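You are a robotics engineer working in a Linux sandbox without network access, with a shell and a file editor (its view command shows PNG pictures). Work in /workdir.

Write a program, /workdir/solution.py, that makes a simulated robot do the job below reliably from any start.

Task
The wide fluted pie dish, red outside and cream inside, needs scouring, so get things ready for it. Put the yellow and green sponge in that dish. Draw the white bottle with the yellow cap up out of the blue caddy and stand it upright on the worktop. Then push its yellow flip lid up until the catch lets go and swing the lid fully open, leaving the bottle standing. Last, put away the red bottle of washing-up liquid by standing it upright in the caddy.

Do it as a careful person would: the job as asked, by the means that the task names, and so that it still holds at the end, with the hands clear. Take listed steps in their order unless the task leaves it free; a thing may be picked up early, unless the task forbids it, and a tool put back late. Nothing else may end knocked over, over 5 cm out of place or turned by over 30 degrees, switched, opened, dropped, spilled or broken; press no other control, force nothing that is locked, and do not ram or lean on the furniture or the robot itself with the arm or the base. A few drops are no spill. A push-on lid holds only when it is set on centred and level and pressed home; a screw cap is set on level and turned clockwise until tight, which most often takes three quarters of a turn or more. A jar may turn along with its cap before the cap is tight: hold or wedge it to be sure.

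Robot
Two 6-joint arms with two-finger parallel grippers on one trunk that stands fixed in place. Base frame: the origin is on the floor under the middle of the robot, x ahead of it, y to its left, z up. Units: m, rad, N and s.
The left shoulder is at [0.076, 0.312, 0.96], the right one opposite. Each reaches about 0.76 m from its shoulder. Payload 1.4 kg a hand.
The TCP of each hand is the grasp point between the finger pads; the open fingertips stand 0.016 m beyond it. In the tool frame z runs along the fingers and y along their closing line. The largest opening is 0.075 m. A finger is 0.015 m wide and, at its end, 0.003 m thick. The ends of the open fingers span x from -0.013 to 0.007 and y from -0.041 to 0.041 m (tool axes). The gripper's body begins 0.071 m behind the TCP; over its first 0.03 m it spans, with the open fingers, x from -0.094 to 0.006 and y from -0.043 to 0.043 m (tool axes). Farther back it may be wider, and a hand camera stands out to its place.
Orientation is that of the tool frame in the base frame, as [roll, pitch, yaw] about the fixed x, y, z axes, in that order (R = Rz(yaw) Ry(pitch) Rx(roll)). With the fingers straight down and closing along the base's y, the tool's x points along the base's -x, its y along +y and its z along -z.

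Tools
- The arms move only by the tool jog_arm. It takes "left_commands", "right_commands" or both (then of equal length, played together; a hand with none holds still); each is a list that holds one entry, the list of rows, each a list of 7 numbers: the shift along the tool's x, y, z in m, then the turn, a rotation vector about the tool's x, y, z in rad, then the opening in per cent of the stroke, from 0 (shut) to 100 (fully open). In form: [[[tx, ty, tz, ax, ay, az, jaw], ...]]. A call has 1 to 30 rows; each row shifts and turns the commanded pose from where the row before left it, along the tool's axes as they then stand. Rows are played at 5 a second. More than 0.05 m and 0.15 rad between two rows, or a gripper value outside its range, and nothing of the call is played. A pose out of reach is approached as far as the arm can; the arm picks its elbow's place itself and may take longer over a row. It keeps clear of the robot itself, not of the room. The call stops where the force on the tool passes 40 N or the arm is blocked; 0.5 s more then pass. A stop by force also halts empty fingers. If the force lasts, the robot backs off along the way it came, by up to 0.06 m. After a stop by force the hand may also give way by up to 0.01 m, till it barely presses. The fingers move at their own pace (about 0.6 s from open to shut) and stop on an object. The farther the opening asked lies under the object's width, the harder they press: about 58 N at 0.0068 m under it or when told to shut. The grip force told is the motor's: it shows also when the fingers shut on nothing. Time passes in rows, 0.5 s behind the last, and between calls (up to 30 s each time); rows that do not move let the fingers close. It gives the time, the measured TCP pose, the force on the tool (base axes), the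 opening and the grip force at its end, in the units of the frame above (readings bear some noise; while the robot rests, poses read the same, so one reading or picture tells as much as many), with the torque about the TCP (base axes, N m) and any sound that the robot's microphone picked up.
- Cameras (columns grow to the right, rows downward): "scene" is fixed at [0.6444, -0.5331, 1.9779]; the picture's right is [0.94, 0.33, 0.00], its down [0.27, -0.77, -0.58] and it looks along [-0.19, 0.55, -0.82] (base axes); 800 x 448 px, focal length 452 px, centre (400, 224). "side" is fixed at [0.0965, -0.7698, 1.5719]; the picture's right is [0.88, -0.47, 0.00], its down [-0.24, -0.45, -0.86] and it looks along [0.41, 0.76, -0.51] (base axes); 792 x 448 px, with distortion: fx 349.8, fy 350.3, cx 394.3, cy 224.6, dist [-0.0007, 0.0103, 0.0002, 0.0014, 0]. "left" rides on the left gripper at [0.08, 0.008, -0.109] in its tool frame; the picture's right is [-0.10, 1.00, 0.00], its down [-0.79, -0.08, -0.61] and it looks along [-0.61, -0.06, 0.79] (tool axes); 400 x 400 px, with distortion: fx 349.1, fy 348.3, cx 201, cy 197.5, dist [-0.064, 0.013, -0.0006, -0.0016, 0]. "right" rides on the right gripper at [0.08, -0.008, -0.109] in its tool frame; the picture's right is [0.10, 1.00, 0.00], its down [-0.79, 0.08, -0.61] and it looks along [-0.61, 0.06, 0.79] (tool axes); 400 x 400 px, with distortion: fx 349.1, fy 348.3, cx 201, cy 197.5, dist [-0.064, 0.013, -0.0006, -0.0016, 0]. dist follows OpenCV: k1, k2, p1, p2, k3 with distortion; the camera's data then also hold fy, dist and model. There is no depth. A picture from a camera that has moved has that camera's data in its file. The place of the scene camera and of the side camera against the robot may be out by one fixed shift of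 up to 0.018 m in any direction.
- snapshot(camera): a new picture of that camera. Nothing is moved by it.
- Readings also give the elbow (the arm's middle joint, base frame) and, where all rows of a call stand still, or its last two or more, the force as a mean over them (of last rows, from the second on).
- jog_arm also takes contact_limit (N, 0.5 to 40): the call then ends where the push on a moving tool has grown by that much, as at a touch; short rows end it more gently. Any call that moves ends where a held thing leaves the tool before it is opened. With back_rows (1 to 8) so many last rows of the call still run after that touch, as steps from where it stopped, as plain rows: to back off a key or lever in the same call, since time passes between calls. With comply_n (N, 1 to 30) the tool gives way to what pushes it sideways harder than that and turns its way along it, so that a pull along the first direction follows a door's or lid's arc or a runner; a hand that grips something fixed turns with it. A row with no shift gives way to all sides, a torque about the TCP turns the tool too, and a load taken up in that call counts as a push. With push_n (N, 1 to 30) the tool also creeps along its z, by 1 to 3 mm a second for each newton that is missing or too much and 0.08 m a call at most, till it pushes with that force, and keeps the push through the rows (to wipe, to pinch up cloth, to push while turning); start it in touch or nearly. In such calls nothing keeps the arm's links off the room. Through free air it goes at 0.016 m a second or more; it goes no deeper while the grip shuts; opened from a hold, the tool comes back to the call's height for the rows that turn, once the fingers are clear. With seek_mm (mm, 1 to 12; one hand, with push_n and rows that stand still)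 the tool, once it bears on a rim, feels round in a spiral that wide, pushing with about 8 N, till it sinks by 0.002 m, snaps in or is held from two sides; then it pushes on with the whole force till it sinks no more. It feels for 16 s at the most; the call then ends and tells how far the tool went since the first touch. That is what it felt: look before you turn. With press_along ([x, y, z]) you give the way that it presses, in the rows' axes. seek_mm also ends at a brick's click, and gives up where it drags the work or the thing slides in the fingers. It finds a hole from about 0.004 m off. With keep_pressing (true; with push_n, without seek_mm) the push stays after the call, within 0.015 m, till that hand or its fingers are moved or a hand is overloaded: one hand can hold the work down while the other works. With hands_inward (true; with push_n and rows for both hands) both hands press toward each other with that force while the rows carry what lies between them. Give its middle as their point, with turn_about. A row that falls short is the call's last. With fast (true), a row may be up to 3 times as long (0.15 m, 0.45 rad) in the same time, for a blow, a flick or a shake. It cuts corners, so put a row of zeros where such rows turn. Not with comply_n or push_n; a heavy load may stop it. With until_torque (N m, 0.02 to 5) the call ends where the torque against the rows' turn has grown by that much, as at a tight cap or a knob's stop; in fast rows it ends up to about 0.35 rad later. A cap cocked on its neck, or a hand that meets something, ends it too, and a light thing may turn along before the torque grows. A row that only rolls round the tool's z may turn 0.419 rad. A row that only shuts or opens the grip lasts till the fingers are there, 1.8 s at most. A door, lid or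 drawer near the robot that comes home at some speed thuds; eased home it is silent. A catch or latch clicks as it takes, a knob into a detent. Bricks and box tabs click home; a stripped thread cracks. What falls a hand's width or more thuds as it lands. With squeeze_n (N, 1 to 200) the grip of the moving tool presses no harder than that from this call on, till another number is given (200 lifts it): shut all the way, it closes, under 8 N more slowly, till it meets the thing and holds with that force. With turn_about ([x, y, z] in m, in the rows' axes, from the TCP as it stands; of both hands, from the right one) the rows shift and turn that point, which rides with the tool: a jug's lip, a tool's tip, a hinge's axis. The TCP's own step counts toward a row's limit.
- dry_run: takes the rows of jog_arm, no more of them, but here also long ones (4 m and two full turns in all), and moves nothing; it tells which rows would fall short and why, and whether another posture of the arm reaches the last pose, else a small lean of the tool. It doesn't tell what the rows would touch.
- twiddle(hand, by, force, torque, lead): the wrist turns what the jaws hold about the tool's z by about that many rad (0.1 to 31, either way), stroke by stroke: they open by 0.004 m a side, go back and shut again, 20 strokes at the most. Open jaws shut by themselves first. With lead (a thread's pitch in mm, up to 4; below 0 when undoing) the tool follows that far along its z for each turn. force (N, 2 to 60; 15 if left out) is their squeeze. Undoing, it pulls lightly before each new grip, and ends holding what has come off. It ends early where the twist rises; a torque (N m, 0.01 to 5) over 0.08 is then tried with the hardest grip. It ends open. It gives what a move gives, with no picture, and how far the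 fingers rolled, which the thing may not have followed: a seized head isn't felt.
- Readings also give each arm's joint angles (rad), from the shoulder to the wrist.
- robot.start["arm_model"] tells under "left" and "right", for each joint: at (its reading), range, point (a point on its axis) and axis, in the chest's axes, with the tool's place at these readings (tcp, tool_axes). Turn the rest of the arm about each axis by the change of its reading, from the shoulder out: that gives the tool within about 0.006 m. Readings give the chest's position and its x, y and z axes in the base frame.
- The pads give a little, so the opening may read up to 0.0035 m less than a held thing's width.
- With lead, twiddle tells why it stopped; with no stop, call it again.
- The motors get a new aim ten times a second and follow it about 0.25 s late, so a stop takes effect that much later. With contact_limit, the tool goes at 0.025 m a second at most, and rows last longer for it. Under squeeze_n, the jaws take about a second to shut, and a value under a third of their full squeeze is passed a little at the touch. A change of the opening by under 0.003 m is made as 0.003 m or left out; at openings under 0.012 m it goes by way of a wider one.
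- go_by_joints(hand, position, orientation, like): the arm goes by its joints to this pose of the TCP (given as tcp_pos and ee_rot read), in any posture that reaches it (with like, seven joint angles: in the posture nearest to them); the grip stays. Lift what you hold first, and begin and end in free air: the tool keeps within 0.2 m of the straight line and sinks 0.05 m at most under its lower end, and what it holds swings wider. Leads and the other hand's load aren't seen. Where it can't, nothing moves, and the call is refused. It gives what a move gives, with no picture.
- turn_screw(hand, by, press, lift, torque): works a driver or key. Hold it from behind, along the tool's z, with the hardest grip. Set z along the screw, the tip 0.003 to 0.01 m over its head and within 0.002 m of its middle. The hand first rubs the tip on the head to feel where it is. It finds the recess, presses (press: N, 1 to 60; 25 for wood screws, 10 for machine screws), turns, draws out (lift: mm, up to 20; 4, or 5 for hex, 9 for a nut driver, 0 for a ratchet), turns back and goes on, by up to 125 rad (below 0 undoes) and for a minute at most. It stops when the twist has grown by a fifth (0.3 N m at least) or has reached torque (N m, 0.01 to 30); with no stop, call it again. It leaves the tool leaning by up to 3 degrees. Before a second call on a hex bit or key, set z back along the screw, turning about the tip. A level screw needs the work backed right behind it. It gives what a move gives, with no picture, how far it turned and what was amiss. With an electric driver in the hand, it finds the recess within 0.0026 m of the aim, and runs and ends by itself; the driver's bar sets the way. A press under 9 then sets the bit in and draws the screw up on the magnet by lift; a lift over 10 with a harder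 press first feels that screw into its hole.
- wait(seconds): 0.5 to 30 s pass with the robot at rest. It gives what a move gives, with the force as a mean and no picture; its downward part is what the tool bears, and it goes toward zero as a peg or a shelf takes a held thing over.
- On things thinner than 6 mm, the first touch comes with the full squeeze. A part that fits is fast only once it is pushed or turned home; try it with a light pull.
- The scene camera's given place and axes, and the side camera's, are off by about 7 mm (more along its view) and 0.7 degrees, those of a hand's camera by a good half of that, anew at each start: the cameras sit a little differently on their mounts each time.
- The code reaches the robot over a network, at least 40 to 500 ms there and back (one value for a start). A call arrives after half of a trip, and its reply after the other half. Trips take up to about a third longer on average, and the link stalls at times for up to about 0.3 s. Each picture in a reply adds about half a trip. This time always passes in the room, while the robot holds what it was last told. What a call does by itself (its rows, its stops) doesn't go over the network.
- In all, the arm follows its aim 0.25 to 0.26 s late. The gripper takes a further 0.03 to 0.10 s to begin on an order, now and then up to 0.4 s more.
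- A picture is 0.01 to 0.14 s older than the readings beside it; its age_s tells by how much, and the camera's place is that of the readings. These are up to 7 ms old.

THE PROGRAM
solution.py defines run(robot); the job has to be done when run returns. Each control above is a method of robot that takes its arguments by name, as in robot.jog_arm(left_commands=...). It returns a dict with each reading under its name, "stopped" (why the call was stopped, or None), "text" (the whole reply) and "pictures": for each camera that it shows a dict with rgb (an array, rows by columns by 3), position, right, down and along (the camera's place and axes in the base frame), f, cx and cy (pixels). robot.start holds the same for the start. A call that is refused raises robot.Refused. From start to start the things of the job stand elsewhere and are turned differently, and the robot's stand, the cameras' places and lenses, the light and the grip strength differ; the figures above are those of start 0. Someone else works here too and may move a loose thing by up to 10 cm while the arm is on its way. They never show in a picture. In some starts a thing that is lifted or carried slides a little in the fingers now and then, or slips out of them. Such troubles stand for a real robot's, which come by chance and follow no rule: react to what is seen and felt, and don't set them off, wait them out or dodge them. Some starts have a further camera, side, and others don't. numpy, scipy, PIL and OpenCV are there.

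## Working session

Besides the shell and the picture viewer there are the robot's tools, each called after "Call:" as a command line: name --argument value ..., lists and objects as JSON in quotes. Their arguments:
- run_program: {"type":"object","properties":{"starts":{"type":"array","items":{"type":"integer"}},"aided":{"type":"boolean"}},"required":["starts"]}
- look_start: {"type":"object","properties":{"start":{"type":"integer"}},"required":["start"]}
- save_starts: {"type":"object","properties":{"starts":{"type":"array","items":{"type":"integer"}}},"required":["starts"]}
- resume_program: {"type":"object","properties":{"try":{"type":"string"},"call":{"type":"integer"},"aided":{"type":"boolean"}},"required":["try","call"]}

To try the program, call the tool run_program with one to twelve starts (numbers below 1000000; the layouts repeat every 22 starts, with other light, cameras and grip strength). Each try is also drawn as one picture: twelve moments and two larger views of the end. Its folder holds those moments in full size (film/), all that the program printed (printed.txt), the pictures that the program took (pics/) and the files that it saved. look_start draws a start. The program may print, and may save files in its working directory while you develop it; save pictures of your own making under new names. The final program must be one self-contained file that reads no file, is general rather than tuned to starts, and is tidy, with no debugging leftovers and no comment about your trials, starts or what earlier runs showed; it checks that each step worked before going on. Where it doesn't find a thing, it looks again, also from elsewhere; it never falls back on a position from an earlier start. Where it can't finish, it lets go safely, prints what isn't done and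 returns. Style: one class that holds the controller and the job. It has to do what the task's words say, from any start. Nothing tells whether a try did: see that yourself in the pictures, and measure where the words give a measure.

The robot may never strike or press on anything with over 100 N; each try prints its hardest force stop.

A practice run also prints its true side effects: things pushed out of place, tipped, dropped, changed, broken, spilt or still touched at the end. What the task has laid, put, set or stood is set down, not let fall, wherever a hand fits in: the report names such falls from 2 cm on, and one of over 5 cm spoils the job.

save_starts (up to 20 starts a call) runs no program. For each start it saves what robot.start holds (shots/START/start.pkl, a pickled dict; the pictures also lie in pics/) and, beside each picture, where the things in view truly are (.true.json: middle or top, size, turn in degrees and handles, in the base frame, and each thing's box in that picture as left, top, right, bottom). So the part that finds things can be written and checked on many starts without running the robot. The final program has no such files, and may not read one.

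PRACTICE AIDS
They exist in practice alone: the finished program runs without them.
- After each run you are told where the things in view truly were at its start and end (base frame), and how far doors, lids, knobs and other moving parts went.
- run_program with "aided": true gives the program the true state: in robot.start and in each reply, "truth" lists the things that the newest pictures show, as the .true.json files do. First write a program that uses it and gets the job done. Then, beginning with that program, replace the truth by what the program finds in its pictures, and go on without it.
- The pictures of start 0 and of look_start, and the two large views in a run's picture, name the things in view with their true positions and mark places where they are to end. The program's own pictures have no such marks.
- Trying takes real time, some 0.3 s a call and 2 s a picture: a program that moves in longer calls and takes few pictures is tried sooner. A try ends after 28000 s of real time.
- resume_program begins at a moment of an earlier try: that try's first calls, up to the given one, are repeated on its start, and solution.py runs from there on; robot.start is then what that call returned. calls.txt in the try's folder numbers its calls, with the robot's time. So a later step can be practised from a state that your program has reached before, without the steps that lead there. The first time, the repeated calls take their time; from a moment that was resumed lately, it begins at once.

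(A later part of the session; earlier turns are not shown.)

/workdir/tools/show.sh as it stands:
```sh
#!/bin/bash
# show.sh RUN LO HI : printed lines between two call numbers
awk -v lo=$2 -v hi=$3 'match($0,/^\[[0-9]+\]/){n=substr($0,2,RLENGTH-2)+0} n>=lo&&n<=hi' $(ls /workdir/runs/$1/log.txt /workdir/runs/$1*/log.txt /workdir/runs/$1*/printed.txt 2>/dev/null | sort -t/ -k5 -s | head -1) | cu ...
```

Call:
run_program --starts '[64,65,70,71,72,73,74,75]' --aided true

```text
start 64: the program ran to its end; ended at 482 s after 196 calls; force stops 0; side effects: none; picture: runs/048_start64/film.png
truly, at the start (base frame, m): sponge middle [0.427, 0.017, 0.939]; pie dish middle [0.709, -0.003, 0.945], turned 84.0 degrees; cream cleaner middle [0.475, 0.25, 1.03], turned -90.0 degrees; main worktop top [0.74, -0.06, 0.923], turned -90.0 degrees; cream cleaner flip lid middle [0.475, 0.25, 1.137], turned to -0.0 degrees (shut 0.0, open 150.0); washing-up liquid middle [0.43, -0.205, 1.035], turned -150.0 degrees; carry caddy middle [0.534, 0.34, 1.028], turned -90.0 degrees; grey-blue bowl middle [0.484, -0.45, 0.965], turned -90.0 degrees; kitchen scale middle [0.709, -0.44, 0.932], turned -90.0 degrees
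truly, at the end (base frame, m): sponge middle [0.708, -0.001, 0.946]; pie dish middle [0.709, -0.003, 0.945], turned 84.0 degrees; cream cleaner middle [0.417, -0.005, 1.026], turned -55.0 degrees; main worktop top [0.74, -0.06, 0.923], turned -90.0 degrees; cream cleaner flip lid middle [0.449, 0.018, 1.137], turned to 150.0 degrees (shut 0.0, open 150.0); washing-up liquid middle [0.462, 0.347, 1.039], turned -111.0 degrees; carry caddy middle [0.542, 0.341, 1.028], turned -90.0 degrees; grey-blue bowl middle [0.484, -0.45, 0.965], turned -90.0 degrees
truly, parts that move: cream cleaner flip lid turns from 0 (shut) to 150 (open) degrees: -0 at the start, -0 to 150 on the way, 150 at the end; cutlery drawer slides from 0 (shut) to 420 (open) mm: 0 at the start, 0 to 0 on the way, 0 at the end; front lid clip turns from 0 (shut) to 90 (open) degrees: 0 at the start, 0 to 0 on the way, 0 at the end; left lid clip turns from 0 (shut) to 90 (open) degrees: 0 at the start, 0 to 0 on the way, 0 at the end; right lid clip turns from 0 (shut) to 90 (open) degrees: 0 at the start, 0 to 0 on the way, 0 at the end; back lid clip turns from 0 (shut) to 90 (open) degrees: 0 at the start, 0 to 0 on the way, 0 at the end
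[9] look_for sponge
Next: put the sponge in the dish
[12] STALE ['sponge'] (72,-57)
Trouble: something has been moved
Next: put the sponge in the dish
Trouble: the left camera does not show the sponge where it should be
Trouble: the left camera does not show the sponge where it should be
Trouble: the left camera does not show the sponge where it should be
Next: stand the white bottle on the worktop
[55] STALE ['caddy', 'white bottle'] (-19,-37)
Trouble: something has been moved
Next: stand the white bottle on the worktop
Next: open the flip lid
Next: stand the red bottle in the caddy
[122] STALE ['red bottle'] (29,-64)
  !!stopped 133 stopped (left hand): the held thing left the tool; the commanded pose is now the measured one
Trouble: the left arm stopped: stopped (left hand): the held thing left the tool; the commanded pose is now the measured one
Next: stand the red bottle in the caddy
  !!stopped 151 stopped (left hand): the held thing left the tool; the commanded pose is now the measured one
Trouble: the left arm stopped: stopped (left hand): the held thing left the tool; the commanded pose is now the measured one
Next: stand the red bottle in the caddy
[169] STALE ['caddy'] (58,-8)
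The job is done.

start 65: the program ran to its end; ended at 781 s after 242 calls; force stops 0; side effects: washing up liquid tipped; washing up liquid was dropped, not set down; washing-up liquid was let fall 6 cm into its place; picture: runs/048_start65/film.png
truly, at the start (base frame, m): sponge middle [0.41, -0.056, 0.939]; pie dish middle [0.653, -0.323, 0.945], turned 85.0 degrees; cream cleaner middle [0.541, 0.094, 1.03], turned -90.0 degrees; cream cleaner flip lid middle [0.541, 0.094, 1.137], turned to -0.0 degrees (shut 0.0, open 150.0); washing-up liquid middle [0.46, -0.254, 1.035], turned 61.0 degrees; carry caddy middle [0.6, 0.184, 1.028], turned -90.0 degrees; cutlery drawer middle [0.575, 0.299, 0.718], slid to 0.0 (shut 0.0, open 0.42); grey-blue bowl middle [0.55, -0.606, 0.965], turned -90.0 degrees; left crockery cupboard door middle [0.409, -0.276, 0.462], turned to 0.0 degrees (shut 0.0, open 100.0)
truly, at the end (base frame, m): sponge middle [0.622, -0.337, 0.946]; pie dish middle [0.653, -0.323, 0.945], turned 85.0 degrees; cream cleaner middle [0.43, -0.09, 1.026], turned -65.0 degrees; cream cleaner flip lid middle [0.466, -0.073, 1.137], turned to 150.0 degrees (shut 0.0, open 150.0); washing-up liquid middle [0.709, -0.163, 0.948], turned 64.0 degrees; carry caddy middle [0.6, 0.184, 1.028], turned -90.0 degrees
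truly, parts that move: cream cleaner flip lid turns from 0 (shut) to 150 (open) degrees: -0 at the start, -0 to 150 on the way, 150 at the end; cutlery drawer slides from 0 (shut) to 420 (open) mm: 0 at the start, 0 to 0 on the way, 0 at the end; left crockery cupboard door turns from 0 (shut) to 100 (open) degrees: 0 at the start, 0 to 0 on the way, 0 at the end; front lid clip turns from 0 (shut) to 90 (open) degrees: 0 at the start, 0 to 0 on the way, 0 at the end; left lid clip turns from 0 (shut) to 90 (open) degrees: 0 at the start, 0 to 0 on the way, 0 at the end; right lid clip turns from 0 (shut) to 90 (open) degrees: 0 at the start, 0 to 0 on the way, 0 at the end
[9] look_for sponge
Next: put the sponge in the dish
[12] STALE ['sponge'] (18,66)
Next: put the sponge in the dish
Trouble: the sponge is not as it was expected
Next: put the sponge in the dish
Next: stand the white bottle on the worktop
[72] STALE ['caddy', 'white bottle'] (-14,78)
Trouble: something has been moved
Next: stand the white bottle on the worktop
Next: open the flip lid
Next: stand the red bottle in the caddy
[141] STALE ['red bottle'] (76,-8)
Trouble: something has been moved
Next: stand the red bottle in the caddy
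  !!stopped 162 stopped (right hand): the held thing left the tool; the commanded pose is now the measured one
Trouble: the right arm stopped: stopped (right hand): the held thing left the tool; the commanded pose is now the measured one
[171] look_for red bottle
Trouble: the red bottle is nowhere to be seen
[195] look_for red bottle
Trouble: the red bottle is nowhere to be seen
[219] look_for red bottle
Trouble: the red bottle is nowhere to be seen
Not done: stand the red bottle in the caddy

start 70: the program ran to its end; ended at 490 s after 182 calls; force stops 0; side effects: none; picture: runs/048_start70/film.png
truly, at the start (base frame, m): sponge middle [0.447, 0.02, 0.939]; pie dish middle [0.672, -0.093, 0.945], turned -162.0 degrees; cream cleaner middle [0.493, 0.2, 1.03], turned -90.0 degrees; main worktop top [0.74, -0.11, 0.923], turned -90.0 degrees; cream cleaner flip lid middle [0.493, 0.2, 1.137], turned to -0.0 degrees (shut 0.0, open 150.0); washing-up liquid middle [0.417, -0.193, 1.035], turned -167.0 degrees; carry caddy middle [0.552, 0.29, 1.028], turned -90.0 degrees; grey-blue bowl middle [0.502, -0.5, 0.965], turned -90.0 degrees
truly, at the end (base frame, m): sponge middle [0.659, -0.081, 0.946]; pie dish middle [0.672, -0.093, 0.945], turned -162.0 degrees; cream cleaner middle [0.446, -0.099, 1.026], turned -73.0 degrees; main worktop top [0.74, -0.11, 0.923], turned -90.0 degrees; cream cleaner flip lid middle [0.484, -0.087, 1.137], turned to 150.0 degrees (shut 0.0, open 150.0); washing-up liquid middle [0.482, 0.176, 1.039], turned -124.0 degrees; carry caddy middle [0.552, 0.29, 1.028], turned -90.0 degrees; grey-blue bowl middle [0.502, -0.5, 0.965], turned -90.0 degrees
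truly, parts that move: cream cleaner flip lid turns from 0 (shut) to 150 (open) degrees: -0 at the start, -0 to 150 on the way, 150 at the end; cutlery drawer slides from 0 (shut) to 420 (open) mm: 0 at the start, 0 to 0 on the way, 0 at the end; front lid clip turns from 0 (shut) to 90 (open) degrees: 0 at the start, 0 to 0 on the way, 0 at the end; right lid clip turns from 0 (shut) to 90 (open) degrees: 0 at the start, 0 to 0 on the way, 0 at the end; left lid clip turns from 0 (shut) to 90 (open) degrees: 0 at the start, 0 to 0 on the way, 0 at the end; back lid clip turns from 0 (shut) to 90 (open) degrees: 0 at the start, 0 to 0 on the way, 0 at the end
[9] look_for sponge
Next: put the sponge in the dish
[12] STALE ['sponge'] (82,21)
Trouble: there is no room to move the sponge
Next: put the sponge in the dish
Next: put the sponge in the dish
[51] STALE ['dish'] (21,-49)
Next: stand the white bottle on the worktop
[65] STALE ['caddy', 'white bottle'] (71,34)
  [66] MOVED cream cleaner (10,0,1) 5
Trouble: something has been moved
  [73] MOVED cream cleaner (-9,0,-1) 0
Next: stand the white bottle on the worktop
Next: open the flip lid
[104] STALE ['white bottle'] (-6,-76)
Trouble: something has been moved
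Next: open the flip lid
Next: stand the red bottle in the caddy
[145] STALE ['red bottle'] (-30,45)
Trouble: something has been moved
Next: stand the red bottle in the caddy
The job is done.

start 71: the program ran to its end; ended at 444 s after 176 calls; force stops 0; side effects: none; picture: runs/048_start71/film.png
truly, at the start (base frame, m): sponge middle [0.414, -0.078, 0.939]; pie dish middle [0.684, -0.297, 0.945], turned 107.0 degrees; cream cleaner middle [0.541, 0.134, 1.03], turned -90.0 degrees; main worktop top [0.74, -0.16, 0.923], turned -90.0 degrees; cream cleaner flip lid middle [0.541, 0.134, 1.137], turned to -0.0 degrees (shut 0.0, open 150.0); washing-up liquid middle [0.429, -0.289, 1.035], turned 172.0 degrees; carry caddy middle [0.6, 0.224, 1.028], turned -90.0 degrees; grey-blue bowl middle [0.55, -0.566, 0.965], turned -90.0 degrees; cutlery drawer middle [0.575, 0.399, 0.718], slid to 0.0 (shut 0.0, open 0.42)
truly, at the end (base frame, m): sponge middle [0.657, -0.292, 0.946]; pie dish middle [0.684, -0.297, 0.945], turned 107.0 degrees; cream cleaner middle [0.421, -0.027, 1.026], turned -71.0 degrees; main worktop top [0.74, -0.16, 0.923], turned -90.0 degrees; cream cleaner flip lid middle [0.458, -0.014, 1.137], turned to 150.0 degrees (shut 0.0, open 150.0); washing-up liquid middle [0.534, 0.229, 1.039], turned -163.0 degrees; carry caddy middle [0.6, 0.224, 1.028], turned -90.0 degrees; grey-blue bowl middle [0.55, -0.566, 0.965], turned -90.0 degrees
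truly, parts that move: cream cleaner flip lid turns from 0 (shut) to 150 (open) degrees: -0 at the start, -0 to 150 on the way, 150 at the end; cutlery drawer slides from 0 (shut) to 420 (open) mm: 0 at the start, 0 to 0 on the way, 0 at the end; front lid clip turns from 0 (shut) to 90 (open) degrees: 0 at the start, 0 to 0 on the way, 0 at the end; right lid clip turns from 0 (shut) to 90 (open) degrees: 0 at the start, 0 to 0 on the way, 0 at the end; left lid clip turns from 0 (shut) to 90 (open) degrees: 0 at the start, 0 to 0 on the way, 0 at the end; back lid clip turns from 0 (shut) to 90 (open) degrees: 0 at the start, 0 to 0 on the way, 0 at the end
[9] look_for sponge
Next: put the sponge in the dish
[12] STALE ['sponge'] (69,24)
Next: put the sponge in the dish
Trouble: the right camera does not show the sponge where it should be
[47] look_for sponge
Next: put the sponge in the dish
Next: stand the white bottle on the worktop
[75] STALE ['caddy', 'white bottle'] (26,-34)
Trouble: something has been moved
Next: stand the white bottle on the worktop
Next: open the flip lid
Next: stand the red bottle in the caddy
[144] STALE ['red bottle'] (42,25)
[156] STALE ['caddy'] (-11,39)
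The job is done.

start 72: the program ran to its end; ended at 312 s after 144 calls; force stops 0; side effects: none; picture: runs/048_start72/film.png
truly, at the start (base frame, m): sponge middle [0.411, -0.125, 0.939]; pie dish middle [0.742, -0.341, 0.945], turned -94.0 degrees; cream cleaner middle [0.541, 0.103, 1.03], turned -90.0 degrees; main worktop top [0.74, -0.16, 0.923], turned -90.0 degrees; cream cleaner flip lid middle [0.541, 0.103, 1.137], turned to -0.0 degrees (shut 0.0, open 150.0); washing-up liquid middle [0.508, -0.249, 1.035], turned 34.0 degrees; carry caddy middle [0.6, 0.193, 1.028], turned -90.0 degrees; cutlery drawer middle [0.575, 0.399, 0.718], slid to 0.0 (shut 0.0, open 0.42); grey-blue bowl middle [0.55, -0.597, 0.965], turned -90.0 degrees
truly, at the end (base frame, m): sponge middle [0.744, -0.337, 0.946]; pie dish middle [0.742, -0.341, 0.945], turned -95.0 degrees; cream cleaner middle [0.411, -0.088, 1.026], turned -64.0 degrees; main worktop top [0.74, -0.16, 0.923], turned -90.0 degrees; cream cleaner flip lid middle [0.447, -0.07, 1.137], turned to 148.9 degrees (shut 0.0, open 150.0); washing-up liquid middle [0.536, 0.111, 1.039], turned 70.0 degrees; carry caddy middle [0.6, 0.193, 1.028], turned -90.0 degrees
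truly, parts that move: cream cleaner flip lid turns from 0 (shut) to 150 (open) degrees: -0 at the start, -0 to 148.9 on the way, 148.9 at the end; cutlery drawer slides from 0 (shut) to 420 (open) mm: 0 at the start, 0 to 0 on the way, 0 at the end; front lid clip turns from 0 (shut) to 90 (open) degrees: 0 at the start, 0 to 0 on the way, 0 at the end; right lid clip turns from 0 (shut) to 90 (open) degrees: 0 at the start, 0 to 0 on the way, 0 at the end; back lid clip turns from 0 (shut) to 90 (open) degrees: 0 at the start, 0 to 0 on the way, 0 at the end
Next: put the sponge in the dish
[21] STALE ['dish'] (-25,36)
Next: stand the white bottle on the worktop
Next: open the flip lid
[64] STALE ['white bottle'] (59,29)
Trouble: something has been moved
Next: open the flip lid
Next: stand the red bottle in the caddy
[106] STALE ['red bottle'] (80,36)
Trouble: the red bottle is not as it was expected
Next: stand the red bottle in the caddy
The job is done.

start 73: the program ran to its end; ended at 407 s after 172 calls; force stops 0; side effects: none; picture: runs/048_start73/film.png
truly, at the start (base frame, m): sponge middle [0.408, 0.067, 0.939]; pie dish middle [0.705, -0.071, 0.945], turned 6.0 degrees; cream cleaner middle [0.541, 0.201, 1.03], turned -90.0 degrees; main worktop top [0.74, -0.06, 0.923], turned -90.0 degrees; cream cleaner flip lid middle [0.541, 0.201, 1.137], turned to -0.0 degrees (shut 0.0, open 150.0); washing-up liquid middle [0.512, -0.247, 1.035], turned 93.0 degrees; carry caddy middle [0.6, 0.291, 1.028], turned -90.0 degrees; grey-blue bowl middle [0.55, -0.499, 0.965], turned -90.0 degrees; cutlery drawer middle [0.575, 0.499, 0.718], slid to 0.0 (shut 0.0, open 0.42)
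truly, at the end (base frame, m): sponge middle [0.7, -0.084, 0.946]; pie dish middle [0.705, -0.071, 0.945], turned 6.0 degrees; cream cleaner middle [0.4, -0.111, 1.026], turned -85.0 degrees; main worktop top [0.74, -0.06, 0.923], turned -90.0 degrees; cream cleaner flip lid middle [0.439, -0.108, 1.137], turned to 150.0 degrees (shut 0.0, open 150.0); washing-up liquid middle [0.531, 0.279, 1.039], turned 128.0 degrees; carry caddy middle [0.603, 0.291, 1.028], turned -89.0 degrees; grey-blue bowl middle [0.55, -0.499, 0.965], turned -90.0 degrees
truly, parts that move: cream cleaner flip lid turns from 0 (shut) to 150 (open) degrees: -0 at the start, -0 to 150 on the way, 150 at the end; cutlery drawer slides from 0 (shut) to 420 (open) mm: 0 at the start, 0 to 0 on the way, 0 at the end; front lid clip turns from 0 (shut) to 90 (open) degrees: 0 at the start, 0 to 0 on the way, 0 at the end; right lid clip turns from 0 (shut) to 90 (open) degrees: 0 at the start, 0 to 0 on the way, 0 at the end; left lid clip turns from 0 (shut) to 90 (open) degrees: 0 at the start, 0 to 0 on the way, 0 at the end; back lid clip turns from 0 (shut) to 90 (open) degrees: 0 at the start, 0 to 0 on the way, 0 at the end; kitchen scale tare button slides from 0 (shut) to 2 (open) mm: -0 at the start, -0 to -0 on the way, -0 at the end
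Next: put the sponge in the dish
[19] STALE ['dish'] (-60,41)
Next: stand the white bottle on the worktop
[34] STALE ['caddy', 'white bottle'] (44,19)
Trouble: something has been moved
Next: stand the white bottle on the worktop
Next: open the flip lid
[71] STALE ['white bottle'] (30,-28)
Trouble: something has been moved
Next: open the flip lid
Next: stand the red bottle in the caddy
Next: stand the red bottle in the caddy
[152] STALE ['caddy'] (66,-30)
The job is done.

start 74: the program ran to its end; ended at 373 s after 178 calls; force stops 0; side effects: none; picture: runs/048_start74/film.png
truly, at the start (base frame, m): sponge middle [0.438, -0.108, 0.939]; pie dish middle [0.666, -0.339, 0.945], turned -97.0 degrees; cream cleaner middle [0.541, 0.075, 1.03], turned -90.0 degrees; cream cleaner flip lid middle [0.541, 0.075, 1.137], turned to -0.0 degrees (shut 0.0, open 150.0); washing-up liquid middle [0.427, -0.231, 1.035], turned 68.0 degrees; carry caddy middle [0.6, 0.165, 1.028], turned -90.0 degrees; cutlery drawer middle [0.575, 0.349, 0.718], slid to 0.0 (shut 0.0, open 0.42); grey-blue bowl middle [0.55, -0.625, 0.965], turned -90.0 degrees
truly, at the end (base frame, m): sponge middle [0.658, -0.344, 0.946]; pie dish middle [0.666, -0.339, 0.945], turned -97.0 degrees; cream cleaner middle [0.429, -0.126, 1.026], turned -67.0 degrees; cream cleaner flip lid middle [0.466, -0.111, 1.137], turned to 150.0 degrees (shut 0.0, open 150.0); washing-up liquid middle [0.524, 0.092, 1.039], turned 99.0 degrees; carry caddy middle [0.6, 0.165, 1.028], turned -90.0 degrees
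truly, parts that move: cream cleaner flip lid turns from 0 (shut) to 150 (open) degrees: -0 at the start, -0 to 150 on the way, 150 at the end; cutlery drawer slides from 0 (shut) to 420 (open) mm: 0 at the start, 0 to 0 on the way, 0 at the end; front lid clip turns from 0 (shut) to 90 (open) degrees: 0 at the start, 0 to 0 on the way, 0 at the end; kitchen scale tare button slides from 0 (shut) to 2 (open) mm: -0 at the start, -0 to -0 on the way, -0 at the end; right lid clip turns from 0 (shut) to 90 (open) degrees: 0 at the start, 0 to 0 on the way, 0 at the end
Next: put the sponge in the dish
Next: stand the white bottle on the worktop
Next: stand the white bottle on the worktop
Next: open the flip lid
[87] STALE ['white bottle'] (32,-28)
Trouble: something has been moved
Next: open the flip lid
Next: stand the red bottle in the caddy
[127] STALE ['red bottle'] (43,-17)
Trouble: something has been moved
Next: stand the red bottle in the caddy
[147] STALE ['caddy'] (91,-14)
The job is done.

start 75: the program ran to its end; ended at 316 s after 152 calls; force stops 0; side effects: none; picture: runs/048_start75/film.png
truly, at the start (base frame, m): sponge middle [0.432, -0.074, 0.939]; pie dish middle [0.669, -0.247, 0.945], turned 93.0 degrees; cream cleaner middle [0.489, 0.15, 1.03], turned -90.0 degrees; cream cleaner flip lid middle [0.489, 0.15, 1.137], turned to -0.0 degrees (shut 0.0, open 150.0); washing-up liquid middle [0.471, -0.319, 1.035], turned 81.0 degrees; carry caddy middle [0.548, 0.24, 1.028], turned -90.0 degrees; grey-blue bowl middle [0.498, -0.55, 0.965], turned -90.0 degrees; left crockery cupboard door middle [0.409, -0.176, 0.462], turned to 0.0 degrees (shut 0.0, open 100.0)
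truly, at the end (base frame, m): sponge middle [0.662, -0.227, 0.946]; pie dish middle [0.669, -0.247, 0.945], turned 93.0 degrees; cream cleaner middle [0.417, -0.097, 1.026], turned -59.0 degrees; main worktop top [0.74, -0.16, 0.923], turned -90.0 degrees; cream cleaner flip lid middle [0.45, -0.077, 1.137], turned to 150.0 degrees (shut 0.0, open 150.0); washing-up liquid middle [0.481, 0.161, 1.039], turned 101.0 degrees; carry caddy middle [0.548, 0.24, 1.028], turned -90.0 degrees; grey-blue bowl middle [0.498, -0.55, 0.965], turned -90.0 degrees
truly, parts that move: cream cleaner flip lid turns from 0 (shut) to 150 (open) degrees: -0 at the start, -0 to 150 on the way, 150 at the end; left crockery cupboard door turns from 0 (shut) to 100 (open) degrees: 0 at the start, 0 to 0 on the way, 0 at the end; cutlery drawer slides from 0 (shut) to 420 (open) mm: 0 at the start, 0 to 0 on the way, 0 at the end; front lid clip turns from 0 (shut) to 90 (open) degrees: 0 at the start, 0 to 0 on the way, 0 at the end; right lid clip turns from 0 (shut) to 90 (open) degrees: 0 at the start, 0 to 0 on the way, 0 at the end; left lid clip turns from 0 (shut) to 90 (open) degrees: 0 at the start, 0 to 0 on the way, 0 at the end; back lid clip turns from 0 (shut) to 90 (open) degrees: 0 at the start, 0 to 0 on the way, 0 at the end
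Next: put the sponge in the dish
[19] STALE ['dish'] (3,59)
Next: stand the white bottle on the worktop
[33] STALE ['caddy', 'white bottle'] (89,-11)
  [34] MOVED cream cleaner (7,-4,1) 4
Trouble: something has been moved
Next: stand the white bottle on the worktop
Next: open the flip lid
[71] STALE ['white bottle'] (72,37)
Trouble: something has been moved
Next: open the flip lid
Next: stand the red bottle in the caddy
[110] STALE ['red bottle'] (36,-43)
Trouble: something has been moved
Next: stand the red bottle in the caddy
[130] STALE ['caddy'] (15,50)
The job is done.
```

```bash
cd /workdir && ls && wc -l src/*.py && cp -r src src_v48 && tools/show.sh 048_start65 140 175
```

```text
__pycache__
data
dev.py
devlib.py
exp.py
exp1.py
exp2.py
job.py
job_old.py
looks.py
pics
runs
shots
solution.py
src
src_old
src_v18
src_v21
src_v32
src_v33
src_v35
src_v38
src_v39
src_v40pre
src_v47
start0
t_rel.py
tools
view
  111 src/a_geom.py
  132 src/b_shapes.py
  292 src/c_vision.py
  124 src/d_arm.py
   61 src/e_room.py
   50 src/f_grips.py
  191 src/z1_motion.py
  191 src/z2_look.py
   95 src/z3_plan.py
  259 src/z4_steps.py
 1506 total
[140] 429.2 L open_lid>let_go>park>travel>swing p=(280,303,1183) hp=1,30 e=(-0,3,3) 0.8d aim=(-4,1,0) w=0.0 gap=74.9
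[141] survey 2 unsure [] w(0.434,-0.094,0.923,-64)(4,-4) r(0.580,-0.106,0.923,-104)(5,-2) c(0.605,0.185,0.923,-90)(5,1) d(0.664,-0.322,0.923,-90)(11,1) s(0.636,-0.341,0.931,176)(14,-4)
      TRUE d(0.653,-0.323,0.923,85) c(0.600,0.184,0.923,-90) w(0.430,-0.090,0.923,-65) r(0.575,-0.104,0.923,75) s(0.622,-0.337,0.930,174) tilts [] lid 150.0
Next: stand the red bottle in the caddy
[141] STALE ['red bottle'] (76,-8)
  plan (('red bottle', 'right', 'caddy'),) [ 0.498  0.069  0.     0.     0.068 -0.066  0.175  0.     0.449] margin 24 cost 1.14
[142] 444.2 R pick_up>close_in>travel>swing p=(584,-152,1122) hp=28,3 e=(-2,-0,6) 1.0d aim=(1,3,-8) w=0.0 gap=74.9
[143] survey 76 unsure [] w(0.434,-0.094,0.923,-64)(4,-4) r(0.581,-0.100,0.923,-98)(6,-0) c(0.605,0.185,0.923,-90)(5,1) d(0.664,-0.322,0.923,-90)(11,1) s(0.636,-0.341,0.931,176)(14,-4)
      TRUE d(0.653,-0.323,0.923,85) c(0.600,0.184,0.923,-90) w(0.430,-0.090,0.923,-65) r(0.575,-0.100,0.922,75) s(0.622,-0.337,0.930,174) tilts [('washi', 2)] lid 150.0
Trouble: something has been moved
[145] 448.5 R jaws (0.075,) gap=74.9 force=0.0 e=(0,-1,0)
[146] 451.0 R recover>let_go>draw_back>line p=(503,-195,1128) hp=28,3 e=(-1,-2,1) 0.1d aim=(-2,-1,-3) w=0.0 gap=74.9
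[147] 456.1 R recover>let_go>park>travel>swing p=(280,-300,1183) hp=0,29 e=(0,0,3) 0.9d aim=(-3,0,3) w=0.0 gap=74.9
[149] 458.7 L jaws (0.075,) gap=74.9 force=0.1 e=(0,-0,-0)
[150] 460.1 L recover>let_go>park>travel>swing p=(278,298,1180) hp=-1,30 e=(-2,-3,0) 0.7d aim=(1,-1,-0) w=0.0 gap=74.9
[151] survey 0 unsure [] w(0.434,-0.094,0.923,-64)(4,-4) r(0.581,-0.100,0.923,-98)(6,4) c(0.605,0.185,0.923,-90)(5,1) d(0.664,-0.322,0.923,-90)(11,1) s(0.636,-0.341,0.931,176)(14,-4)
      TRUE d(0.653,-0.323,0.923,85) c(0.600,0.184,0.923,-90) w(0.430,-0.090,0.923,-65) r(0.575,-0.104,0.923,75) s(0.622,-0.337,0.930,174) tilts [] lid 150.0
Next: stand the red bottle in the caddy
  plan (('red bottle', 'right', 'caddy'),) [ 1.17   0.058  0.     0.     0.077 -0.063  0.175  0.     0.358] margin 20 cost 1.51
[152] 473.6 R pick_up>close_in>travel>swing p=(554,-180,1111) hp=67,3 e=(-2,0,-4) 0.2d aim=(2,3,-5) w=0.0 gap=74.9
[153] survey 0 unsure [] w(0.434,-0.094,0.923,-64)(4,-4) r(0.581,-0.100,0.923,-98)(6,4) c(0.605,0.185,0.923,-90)(5,1) d(0.664,-0.322,0.923,-90)(11,1) s(0.636,-0.341,0.931,176)(14,-4)
      TRUE d(0.653,-0.323,0.923,85) c(0.600,0.184,0.923,-90) w(0.430,-0.090,0.923,-65) r(0.575,-0.104,0.923,75) s(0.622,-0.337,0.930,174) tilts [] lid 150.0
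[154] sight R red bottle (0.584,-0.101,0.915,-99) reach 0.06 lean [0.5 2. ] sup 0.36  offset (3,-1,-8) vs true (9,3,-8) 6
[155] 479.5 R pick_up>close_in>line p=(567,-140,1111) hp=67,4 e=(0,1,-3) 0.5d aim=(3,2,-1) w=0.0 gap=74.9
[156] sight R red bottle (0.584,-0.101,0.915,-103) reach 0.025 lean [3.9 1.7] sup 0.24  offset (4,-1,-8) vs true (9,3,-8) 2
[157] 483.6 R pick_up>close_in>line p=(585,-99,1110) hp=67,3 e=(0,1,-1) 0.4d aim=(2,2,-3) w=0.0 gap=74.9
[158] 485.6 R jaws (0, 200) gap=29.0 force=52.1 e=(1,1,-1)
[159] 486.8 R pick_up>line p=(587,-99,1132) hp=67,4 e=(2,0,-5) 0.4d aim=(-6,2,50) w=5.0 gap=29.0
[160] 487.9 R pick_up>line p=(586,-97,1152) hp=67,3 e=(1,2,-4) 0.5d aim=(-5,1,41) w=4.8 gap=29.0
  follow off 5 offset (8,3,-8)
[161] survey 5 unsure ['red bottle'] w(0.434,-0.094,0.923,-64)(4,-4) r(0.576,-0.100,0.923,-103)(1,3) c(0.605,0.185,0.923,-90)(5,1) d(0.664,-0.322,0.923,-90)(11,1) s(0.636,-0.341,0.931,176)(14,-4)
      TRUE d(0.653,-0.323,0.923,85) c(0.600,0.184,0.923,-90) w(0.430,-0.090,0.923,-65) r(0.575,-0.103,0.963,75) s(0.622,-0.337,0.930,174) tilts [('washi', 1)] lid 150.0
  replan (('red bottle', 'right', 'caddy'),) [ 1.946  0.262  0.     0.     0.074 -0.063  0.175  0.     0.334] margin 20 cost 1.30
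  !!stopped 162 stopped (right hand): the held thing left the tool; the commanded pose is now the measured one
[163] 494.1 R set_down>travel>swing p=(594,-121,1265) hp=48,-4 e=(1,1,-2) 0.4d aim=(-1,-1,2) w=4.8 gap=0.0
Trouble: the right arm stopped: stopped (right hand): the held thing left the tool; the commanded pose is now the measured one
[165] 497.1 R jaws (0.075,) gap=74.9 force=0.0 e=(-0,-0,-0)
[166] 499.8 R recover>let_go>draw_back>line p=(534,-189,1258) hp=48,-4 e=(-1,-1,-0) 0.2d aim=(-3,-2,3) w=0.0 gap=74.9
[167] 503.2 R recover>let_go>park>travel>swing p=(278,-298,1181) hp=0,30 e=(-2,2,1) 0.6d aim=(-2,-2,-4) w=0.0 gap=74.9
[169] 505.9 L jaws (0.075,) gap=74.9 force=0.0 e=(0,0,0)
[170] 507.2 L recover>let_go>park>travel>swing p=(283,300,1180) hp=-0,31 e=(3,0,-0) 0.6d aim=(1,1,3) w=0.0 gap=74.9
[171] survey 0 unsure ['red bottle'] w(0.434,-0.094,0.923,-64)(4,-4) r(0.618,-0.121,0.923,-122)(-91,42) c(0.605,0.185,0.923,-90)(5,1) d(0.664,-0.322,0.923,-90)(11,1) s(0.636,-0.341,0.931,176)(14,-4)
      TRUE d(0.653,-0.323,0.923,85) c(0.600,0.184,0.923,-90) w(0.430,-0.090,0.923,-65) r(0.709,-0.163,0.921,64) s(0.622,-0.337,0.930,174) tilts [('washi', 90)] lid 150.0
[171] look_for red bottle
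[172] 517.1 R take_stock>look_for>travel>swing p=(298,-189,1179) hp=25,36 e=(2,1,-1) 0.7d aim=(1,-2,2) w=0.0 gap=74.9
[174] 526.2 R take_stock>look_for>park>travel>swing p=(279,-300,1182) hp=0,29 e=(-1,0,2) 0.7d aim=(0,-0,-2) w=0.0 gap=74.9
[175] 527.8 R take_stock>look_for>travel>swing p=(320,-303,1179) hp=-0,35 e=(0,-3,-1) 0.8d aim=(-0,1,2) w=0.0 gap=74.9
```

```bash
cd /workdir && cat src/z4_steps.py
```

```text
    # ---- handling

    def close_in(self, hand, name, pose_on, near=0.045, height=None):
        """Bring the open hand to a pose on a thing, which pose_on gives from its state, looking again on the way."""
        arm = self.arms[hand]

        def wanted():
            pose = pose_on(self.known(hand, name))
            ahead = unit(np.cross(pose[:3, 1], UP))
            return frame(pose[:3, 3], turn(ahead * (arm.lean @ ahead)) @ pose[:3, :3])

        arm.lean = np.zeros(3)
        self.travel(hand, backed(wanted(), near + 0.05))
        if self.survey() > 0.025:
            raise RuntimeError('something has been moved')
        change = self.sight(hand, name, 0.06, height)
        if np.linalg.norm(change[:2]) > 0.06 or abs(change[3]) > 25 * DEG:
            raise RuntimeError(f'the {name} is not as it was expected')
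        for _ in range(4):
            self.line(hand, backed(wanted(), near))
            self.sight(hand, name, 0.025, height)
            off = (np.linalg.inv(backed(wanted(), near)) @ self.pose(hand))[:3, 3]
            if np.linalg.norm(off) < 0.008 and abs(off[1]) < 0.0025:
                break
        self.line(hand, wanted(), 0.012, np.zeros(3))
        if np.linalg.norm(self.miss(hand)[:2]) > 0.012:
            raise RuntimeError(f'the {hand} hand does not get to the {name}')

    def shut_on(self, hand, name, width, squeeze):
        self.doubt(name)
        self.jaws(hand, 0, squeeze)
        if abs(self.gap(hand) - width) > 0.3 * width:
            raise RuntimeError(f'the {hand} hand has missed the {name}')

    def pick_up(self, plan):
        name, hand, _ = plan.legs[0]
        arm, thing, choice = self.arms[hand], self.thing(name), plan.choice[:4]
        if name == 'sponge':
            choice[0] = nearest(choice[0], self.things[name][3])
        self.close_in(hand, name, lambda state: grip_on(thing, state, choice))
        self.shut_on(hand, name, thing.width, thing.squeeze)
        start, state = self.target(hand), self.known(hand, name)
        arm.holds, arm.grip = name, held_as(thing, state, choice) @ np.linalg.inv(grip_on(thing, state, choice)) @ start
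        arm.spot = carried(np.linalg.inv(arm.grip), thing.middle * UP[None])[0]
        self.bear(hand, thing.weight)
        self.line(hand, shifted(start, 0.025 * UP), 0.005, -thing.weight * UP)
        self.learn(hand)
        self.line(hand, shifted(start, SITES[self.site_of(name)].lift * UP), 0.015)

    def set_down(self, legs):
        """Carry what is held to the first leg's site and stand it there."""
        name, hand, site = legs[0]
        arm = self.arms[hand]
        self.survey()
        for _ in range(3):
            plan = self.plan(*legs)
            if plan.margin < -0.003:
                raise RuntimeError(f'there is no room to set the {name} down')
            hover, end = landing(name, site, self.origin(hand, self.things, site), arm.grip, plan.choice[4:9])
            self.travel(hand, hover @ arm.grip)
            if self.survey() < 0.008:
                break
        self.settle(hand, 0.004)
        for pose in straight(hover, end, 6)[[1, 4]]:
            self.line(hand, pose @ arm.grip, 0.012, arm.force)
            if self.miss(hand)[2] > 0.025:
                self.line(hand, hover @ arm.grip, 0.015, arm.force)
                raise RuntimeError(f'the {name} has met something on its way down')
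        self.lower(hand, end @ arm.grip)
        self.let_go(hand)

    def lower(self, hand, pose):
        """Ease the hand down to a pose and a little beyond, and hand the load over to what it has met."""
        self.line(hand, shifted(pose, -0.015 * UP), 0.006, 0.6 * self.arms[hand].force)
        self.line(hand, shifted(self.target(hand), self.miss(hand) * UP), 0.006, np.zeros(3))

    def let_go(self, hand):
        """Open the hand, draw it back, look whether what it had has stayed there, and park it."""
        arm, name, had = self.arms[hand], self.arms[hand].holds, self.grips(hand)
        if name:
            self.put(name, self.held_state(hand))
        arm.holds = arm.grip = None
        self.bear(hand, 0.0)
        self.jaws(hand, STROKE)
        if 'sponge' in self.things and np.linalg.norm(self.pose(hand)[:3, 3] - self.known(hand, 'sponge')[:3]) < 0.055:
            self.attempt(self.leave_sponge, hand)
        elif self.target(hand)[0, 3] > EDGE - 0.04 and self.attempt(self.draw_back, hand) and had:
            self.attempt(self.sight, hand, name, 0.025)
        self.park(hand)

    def draw_back(self, hand):
        """Draw the open hand back along its fingers, as far as there is room."""
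        ways = np.linspace(0, 0.09, 7)
        poses = backed(self.target(hand), ways[:, None])
        margins = self.margin(hand, inverse(hand, poses), STROKE, self.blocks(hand, self.things), 0, FINGERS)
        self.line(hand, poses[np.argmax(np.minimum(margins, 0.02) + 0.1 * ways)], 0.015)

    def leave_sponge(self, hand):
        """The sponge barely fits the open hand and may catch on a fingertip, so the shoulder alone lifts the hand
        straight off it. If it isn't seen lying there then, the hand goes back, centres it and tries again."""
        arm, place = self.arms[hand], self.pose(hand)
        rise = -0.036 / distance(place[:3, 3], BASE[hand]) * np.eye(6)[1]
        for again in (False, True, True):
            if again:
                self.line(hand, place, 0.01, np.zeros(3))
                self.jaws(hand, 0, THINGS['sponge'].squeeze)
                self.jaws(hand, STROKE)
            arm.goal, arm.sense = self.joints(hand), np.zeros(6)
            self.swing(hand, arm.goal + rise, step=0.015)
            self.line(hand, backed(place, 0.07), 0.015)
            if self.attempt(self.sight, hand, 'sponge', 0.012):
                return

    def bring(self, name, site, aside=()):
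        """Take a thing one leg further on its way to a site."""
        plan = self.best_plan(name, site, aside)
        self.legs = plan.legs
        self.pick_up(plan)
        self.set_down(plan.legs)

    # ---- the flip lid

    def lid_is_open(self):
        return self.lid_swung and self.lid > 135 * DEG

    def open_lid(self):
        """Hold the white bottle with the left hand, and pop its lid and swing it open with the right fingertips."""
        name = 'white bottle'
        plan = self.choose(lambda choices: (self.lid_margins(self.things, choices), lid_dislike(choices)), LID_CHOICES)
        if plan.margin < 0.003:
            return self.bring(name, 'worktop', ['red bottle'])

        def touch(*point_and_pitch):
            self.things[name][3] = np.arctan2(-self.pose('left')[0, 1], self.pose('left')[1, 1])
            return touching(self.known('right', name), plan.choice, *point_and_pitch)

        self.close_in('left', name, lambda state: holding(state, plan.choice), 0.075, plan.choice[0])
        self.shut_on('left', name, 0.046, THINGS[name].squeeze)
        self.jaws('right', 0)
        self.arms['right'].spot = np.array(NAIL)
        self.travel('right', touch([0, -0.085, 0.21]))
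        self.sight('right', name, 0.05)
        for _ in range(5):
            if self.lid_is_open():
                break
            if self.lid < 15 * DEG:
                self.pop_lid(touch)
            else:
                self.swing_lid(touch)
            self.line('right', touch([0, -0.055, 0.21]))
            self.sight('right', name, 0.012)
        self.line('right', touch([0, -0.085, 0.22]))
        self.park('right')
        self.jaws('right', STROKE)
        self.let_go('left')

    def pop_lid(self, touch):
        """Set the fingertips against the collar under the tab and push up, harder and harder, until they come free."""
        for _ in range(3):
            self.line('right', touch([0, -0.033, 0.199]), 0.012)
            self.settle('right', 0.002)
            if np.linalg.norm(self.sight('right', 'white bottle', 0.012)[:3]) < 0.004:
                break
        arm, ahead, push = self.arms['right'], self.target('right')[:3, 2], 12 if self.lid_pushes else 9.5
        self.line('right', touch([0, -0.019, 0.199]), 0.005, -1.5 * ahead)
        self.lid_pushes += 1
        goals = [inverse('right', touch([0, -0.018, 0.204]))] * 20
        self.attempt(self.play, 'right', goals, -push * UP - (1.5 + 0.2 * push) * ahead)
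        arm.goal, arm.force = self.joints('right'), np.zeros(3)
        self.line('right', shifted(self.pose('right'), -0.035 * ahead), force=np.zeros(3))

    def swing_lid(self, touch):
        """Reach under the raised lid and follow its arc to a little past its stop."""
        angles = np.linspace(np.clip(self.lid - 25 * DEG, 8 * DEG, 25 * DEG), 165 * DEG, 18)
        point, pitch = lid_arc(angles[0])
        self.line('right', touch(point - [0, 0.012, 0], pitch), 0.01)
        self.play('right', [inverse('right', touch(*lid_arc(angle))) for angle in angles], np.zeros(3))
        self.lid_swung = True
        self.line('right', touch([0, 0.01, 0.255], 25 * DEG), 0.012)
        self.line('right', touch([0, -0.04, 0.24]))

    # ---- the job

    def get_ready(self):
        calibrated = {hand: self.calibrate(hand, self.robot.start['pictures'][hand]) for hand in BASE}
        for hand in BASE:
            self.line(hand, frame([EDGE - 0.09, self.pose(hand)[1, 3], 1.0], pointing(0.0, 80 * DEG)))
            if not calibrated[hand]:
                self.swing(hand, inverse(hand, facing(hand)), inverse(hand, facing(hand, 0.26, 0.34, -10 * DEG)))
                self.calibrate(hand, self.picture(hand))
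            self.swing(hand, inverse(hand, facing(hand)))

    def steps_left(self):
        """The steps that are not known to be done, each with its action."""
        sure = set(THINGS) - self.unsure if len(self.things) == len(THINGS) else ()
        sites = {name: self.site_of(name) for name in sure}
        steps = [
            ('put the sponge in the dish', lambda: self.bring('sponge', 'dish', ['red bottle']),
             sites.get('sponge') == 'dish' and distance(self.things['sponge'], self.things['dish']) < 0.065),
            ('stand the white bottle on the worktop', lambda: self.bring('white bottle', 'worktop', ['red bottle']),
             sites.get('white bottle') == 'worktop'),
            ('open the flip lid', self.open_lid, self.lid_is_open()),
            ('stand the red bottle in the caddy', lambda: self.bring('red bottle', 'caddy'),
             sites.get('red bottle') == 'caddy')]
        return [(text, action) for text, action, done in steps if not done]

    def work(self):
        """See how things stand and do the first step that is left, until none is."""
        if self.usual_offset is None:
            self.register()
        self.take_stock()
        for _ in range(10):
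            steps = self.steps_left()
            if not steps:
                return
            text, action = steps[0]
            print('Next:', text)
            action()
            self.take_stock()

    def recover(self, failures):
        """After a mishap, draw back the empty hands and set down what is still held: where it was to go; if that
        fails, anywhere on the worktop; and if that fails too, right where it is."""
        for hand in ('right', 'left'):
            if not self.grips(hand):
                self.relax(hand)
                self.forget(hand)
                self.let_go(hand)
        for hand, arm in self.arms.items():
            if arm.holds and failures < 3:
                self.attempt(self.line, hand, shifted(self.target(hand), 0.02 * UP))
                self.set_down([(arm.holds, hand, 'worktop')] if failures else self.legs)
            elif arm.holds:
                height = (self.target(hand) @ np.linalg.inv(arm.grip))[2, 3] - arm.offset[2] - TOP
                self.attempt(self.lower, hand, shifted(self.target(hand), -height * UP))
                self.let_go(hand)

    def attempt(self, action, *arguments):
        """Run an action; tells if it went through."""
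        try:
            action(*arguments)
        except Exception as trouble:
            print('Trouble:', trouble)
            return False
        return True

    def run(self):
        self.attempt(self.get_ready)
        for _ in range(15):
            if self.attempt(self.work):
                break
            if not any(self.attempt(self.recover, count) for count in range(5)) or self.vain_searches > 2:
                break
        steps = [text for text, _ in self.steps_left()]
        print('Not done: ' + '; '.join(steps) if steps else 'The job is done.')


def run(robot):
    Job(robot).run()
```

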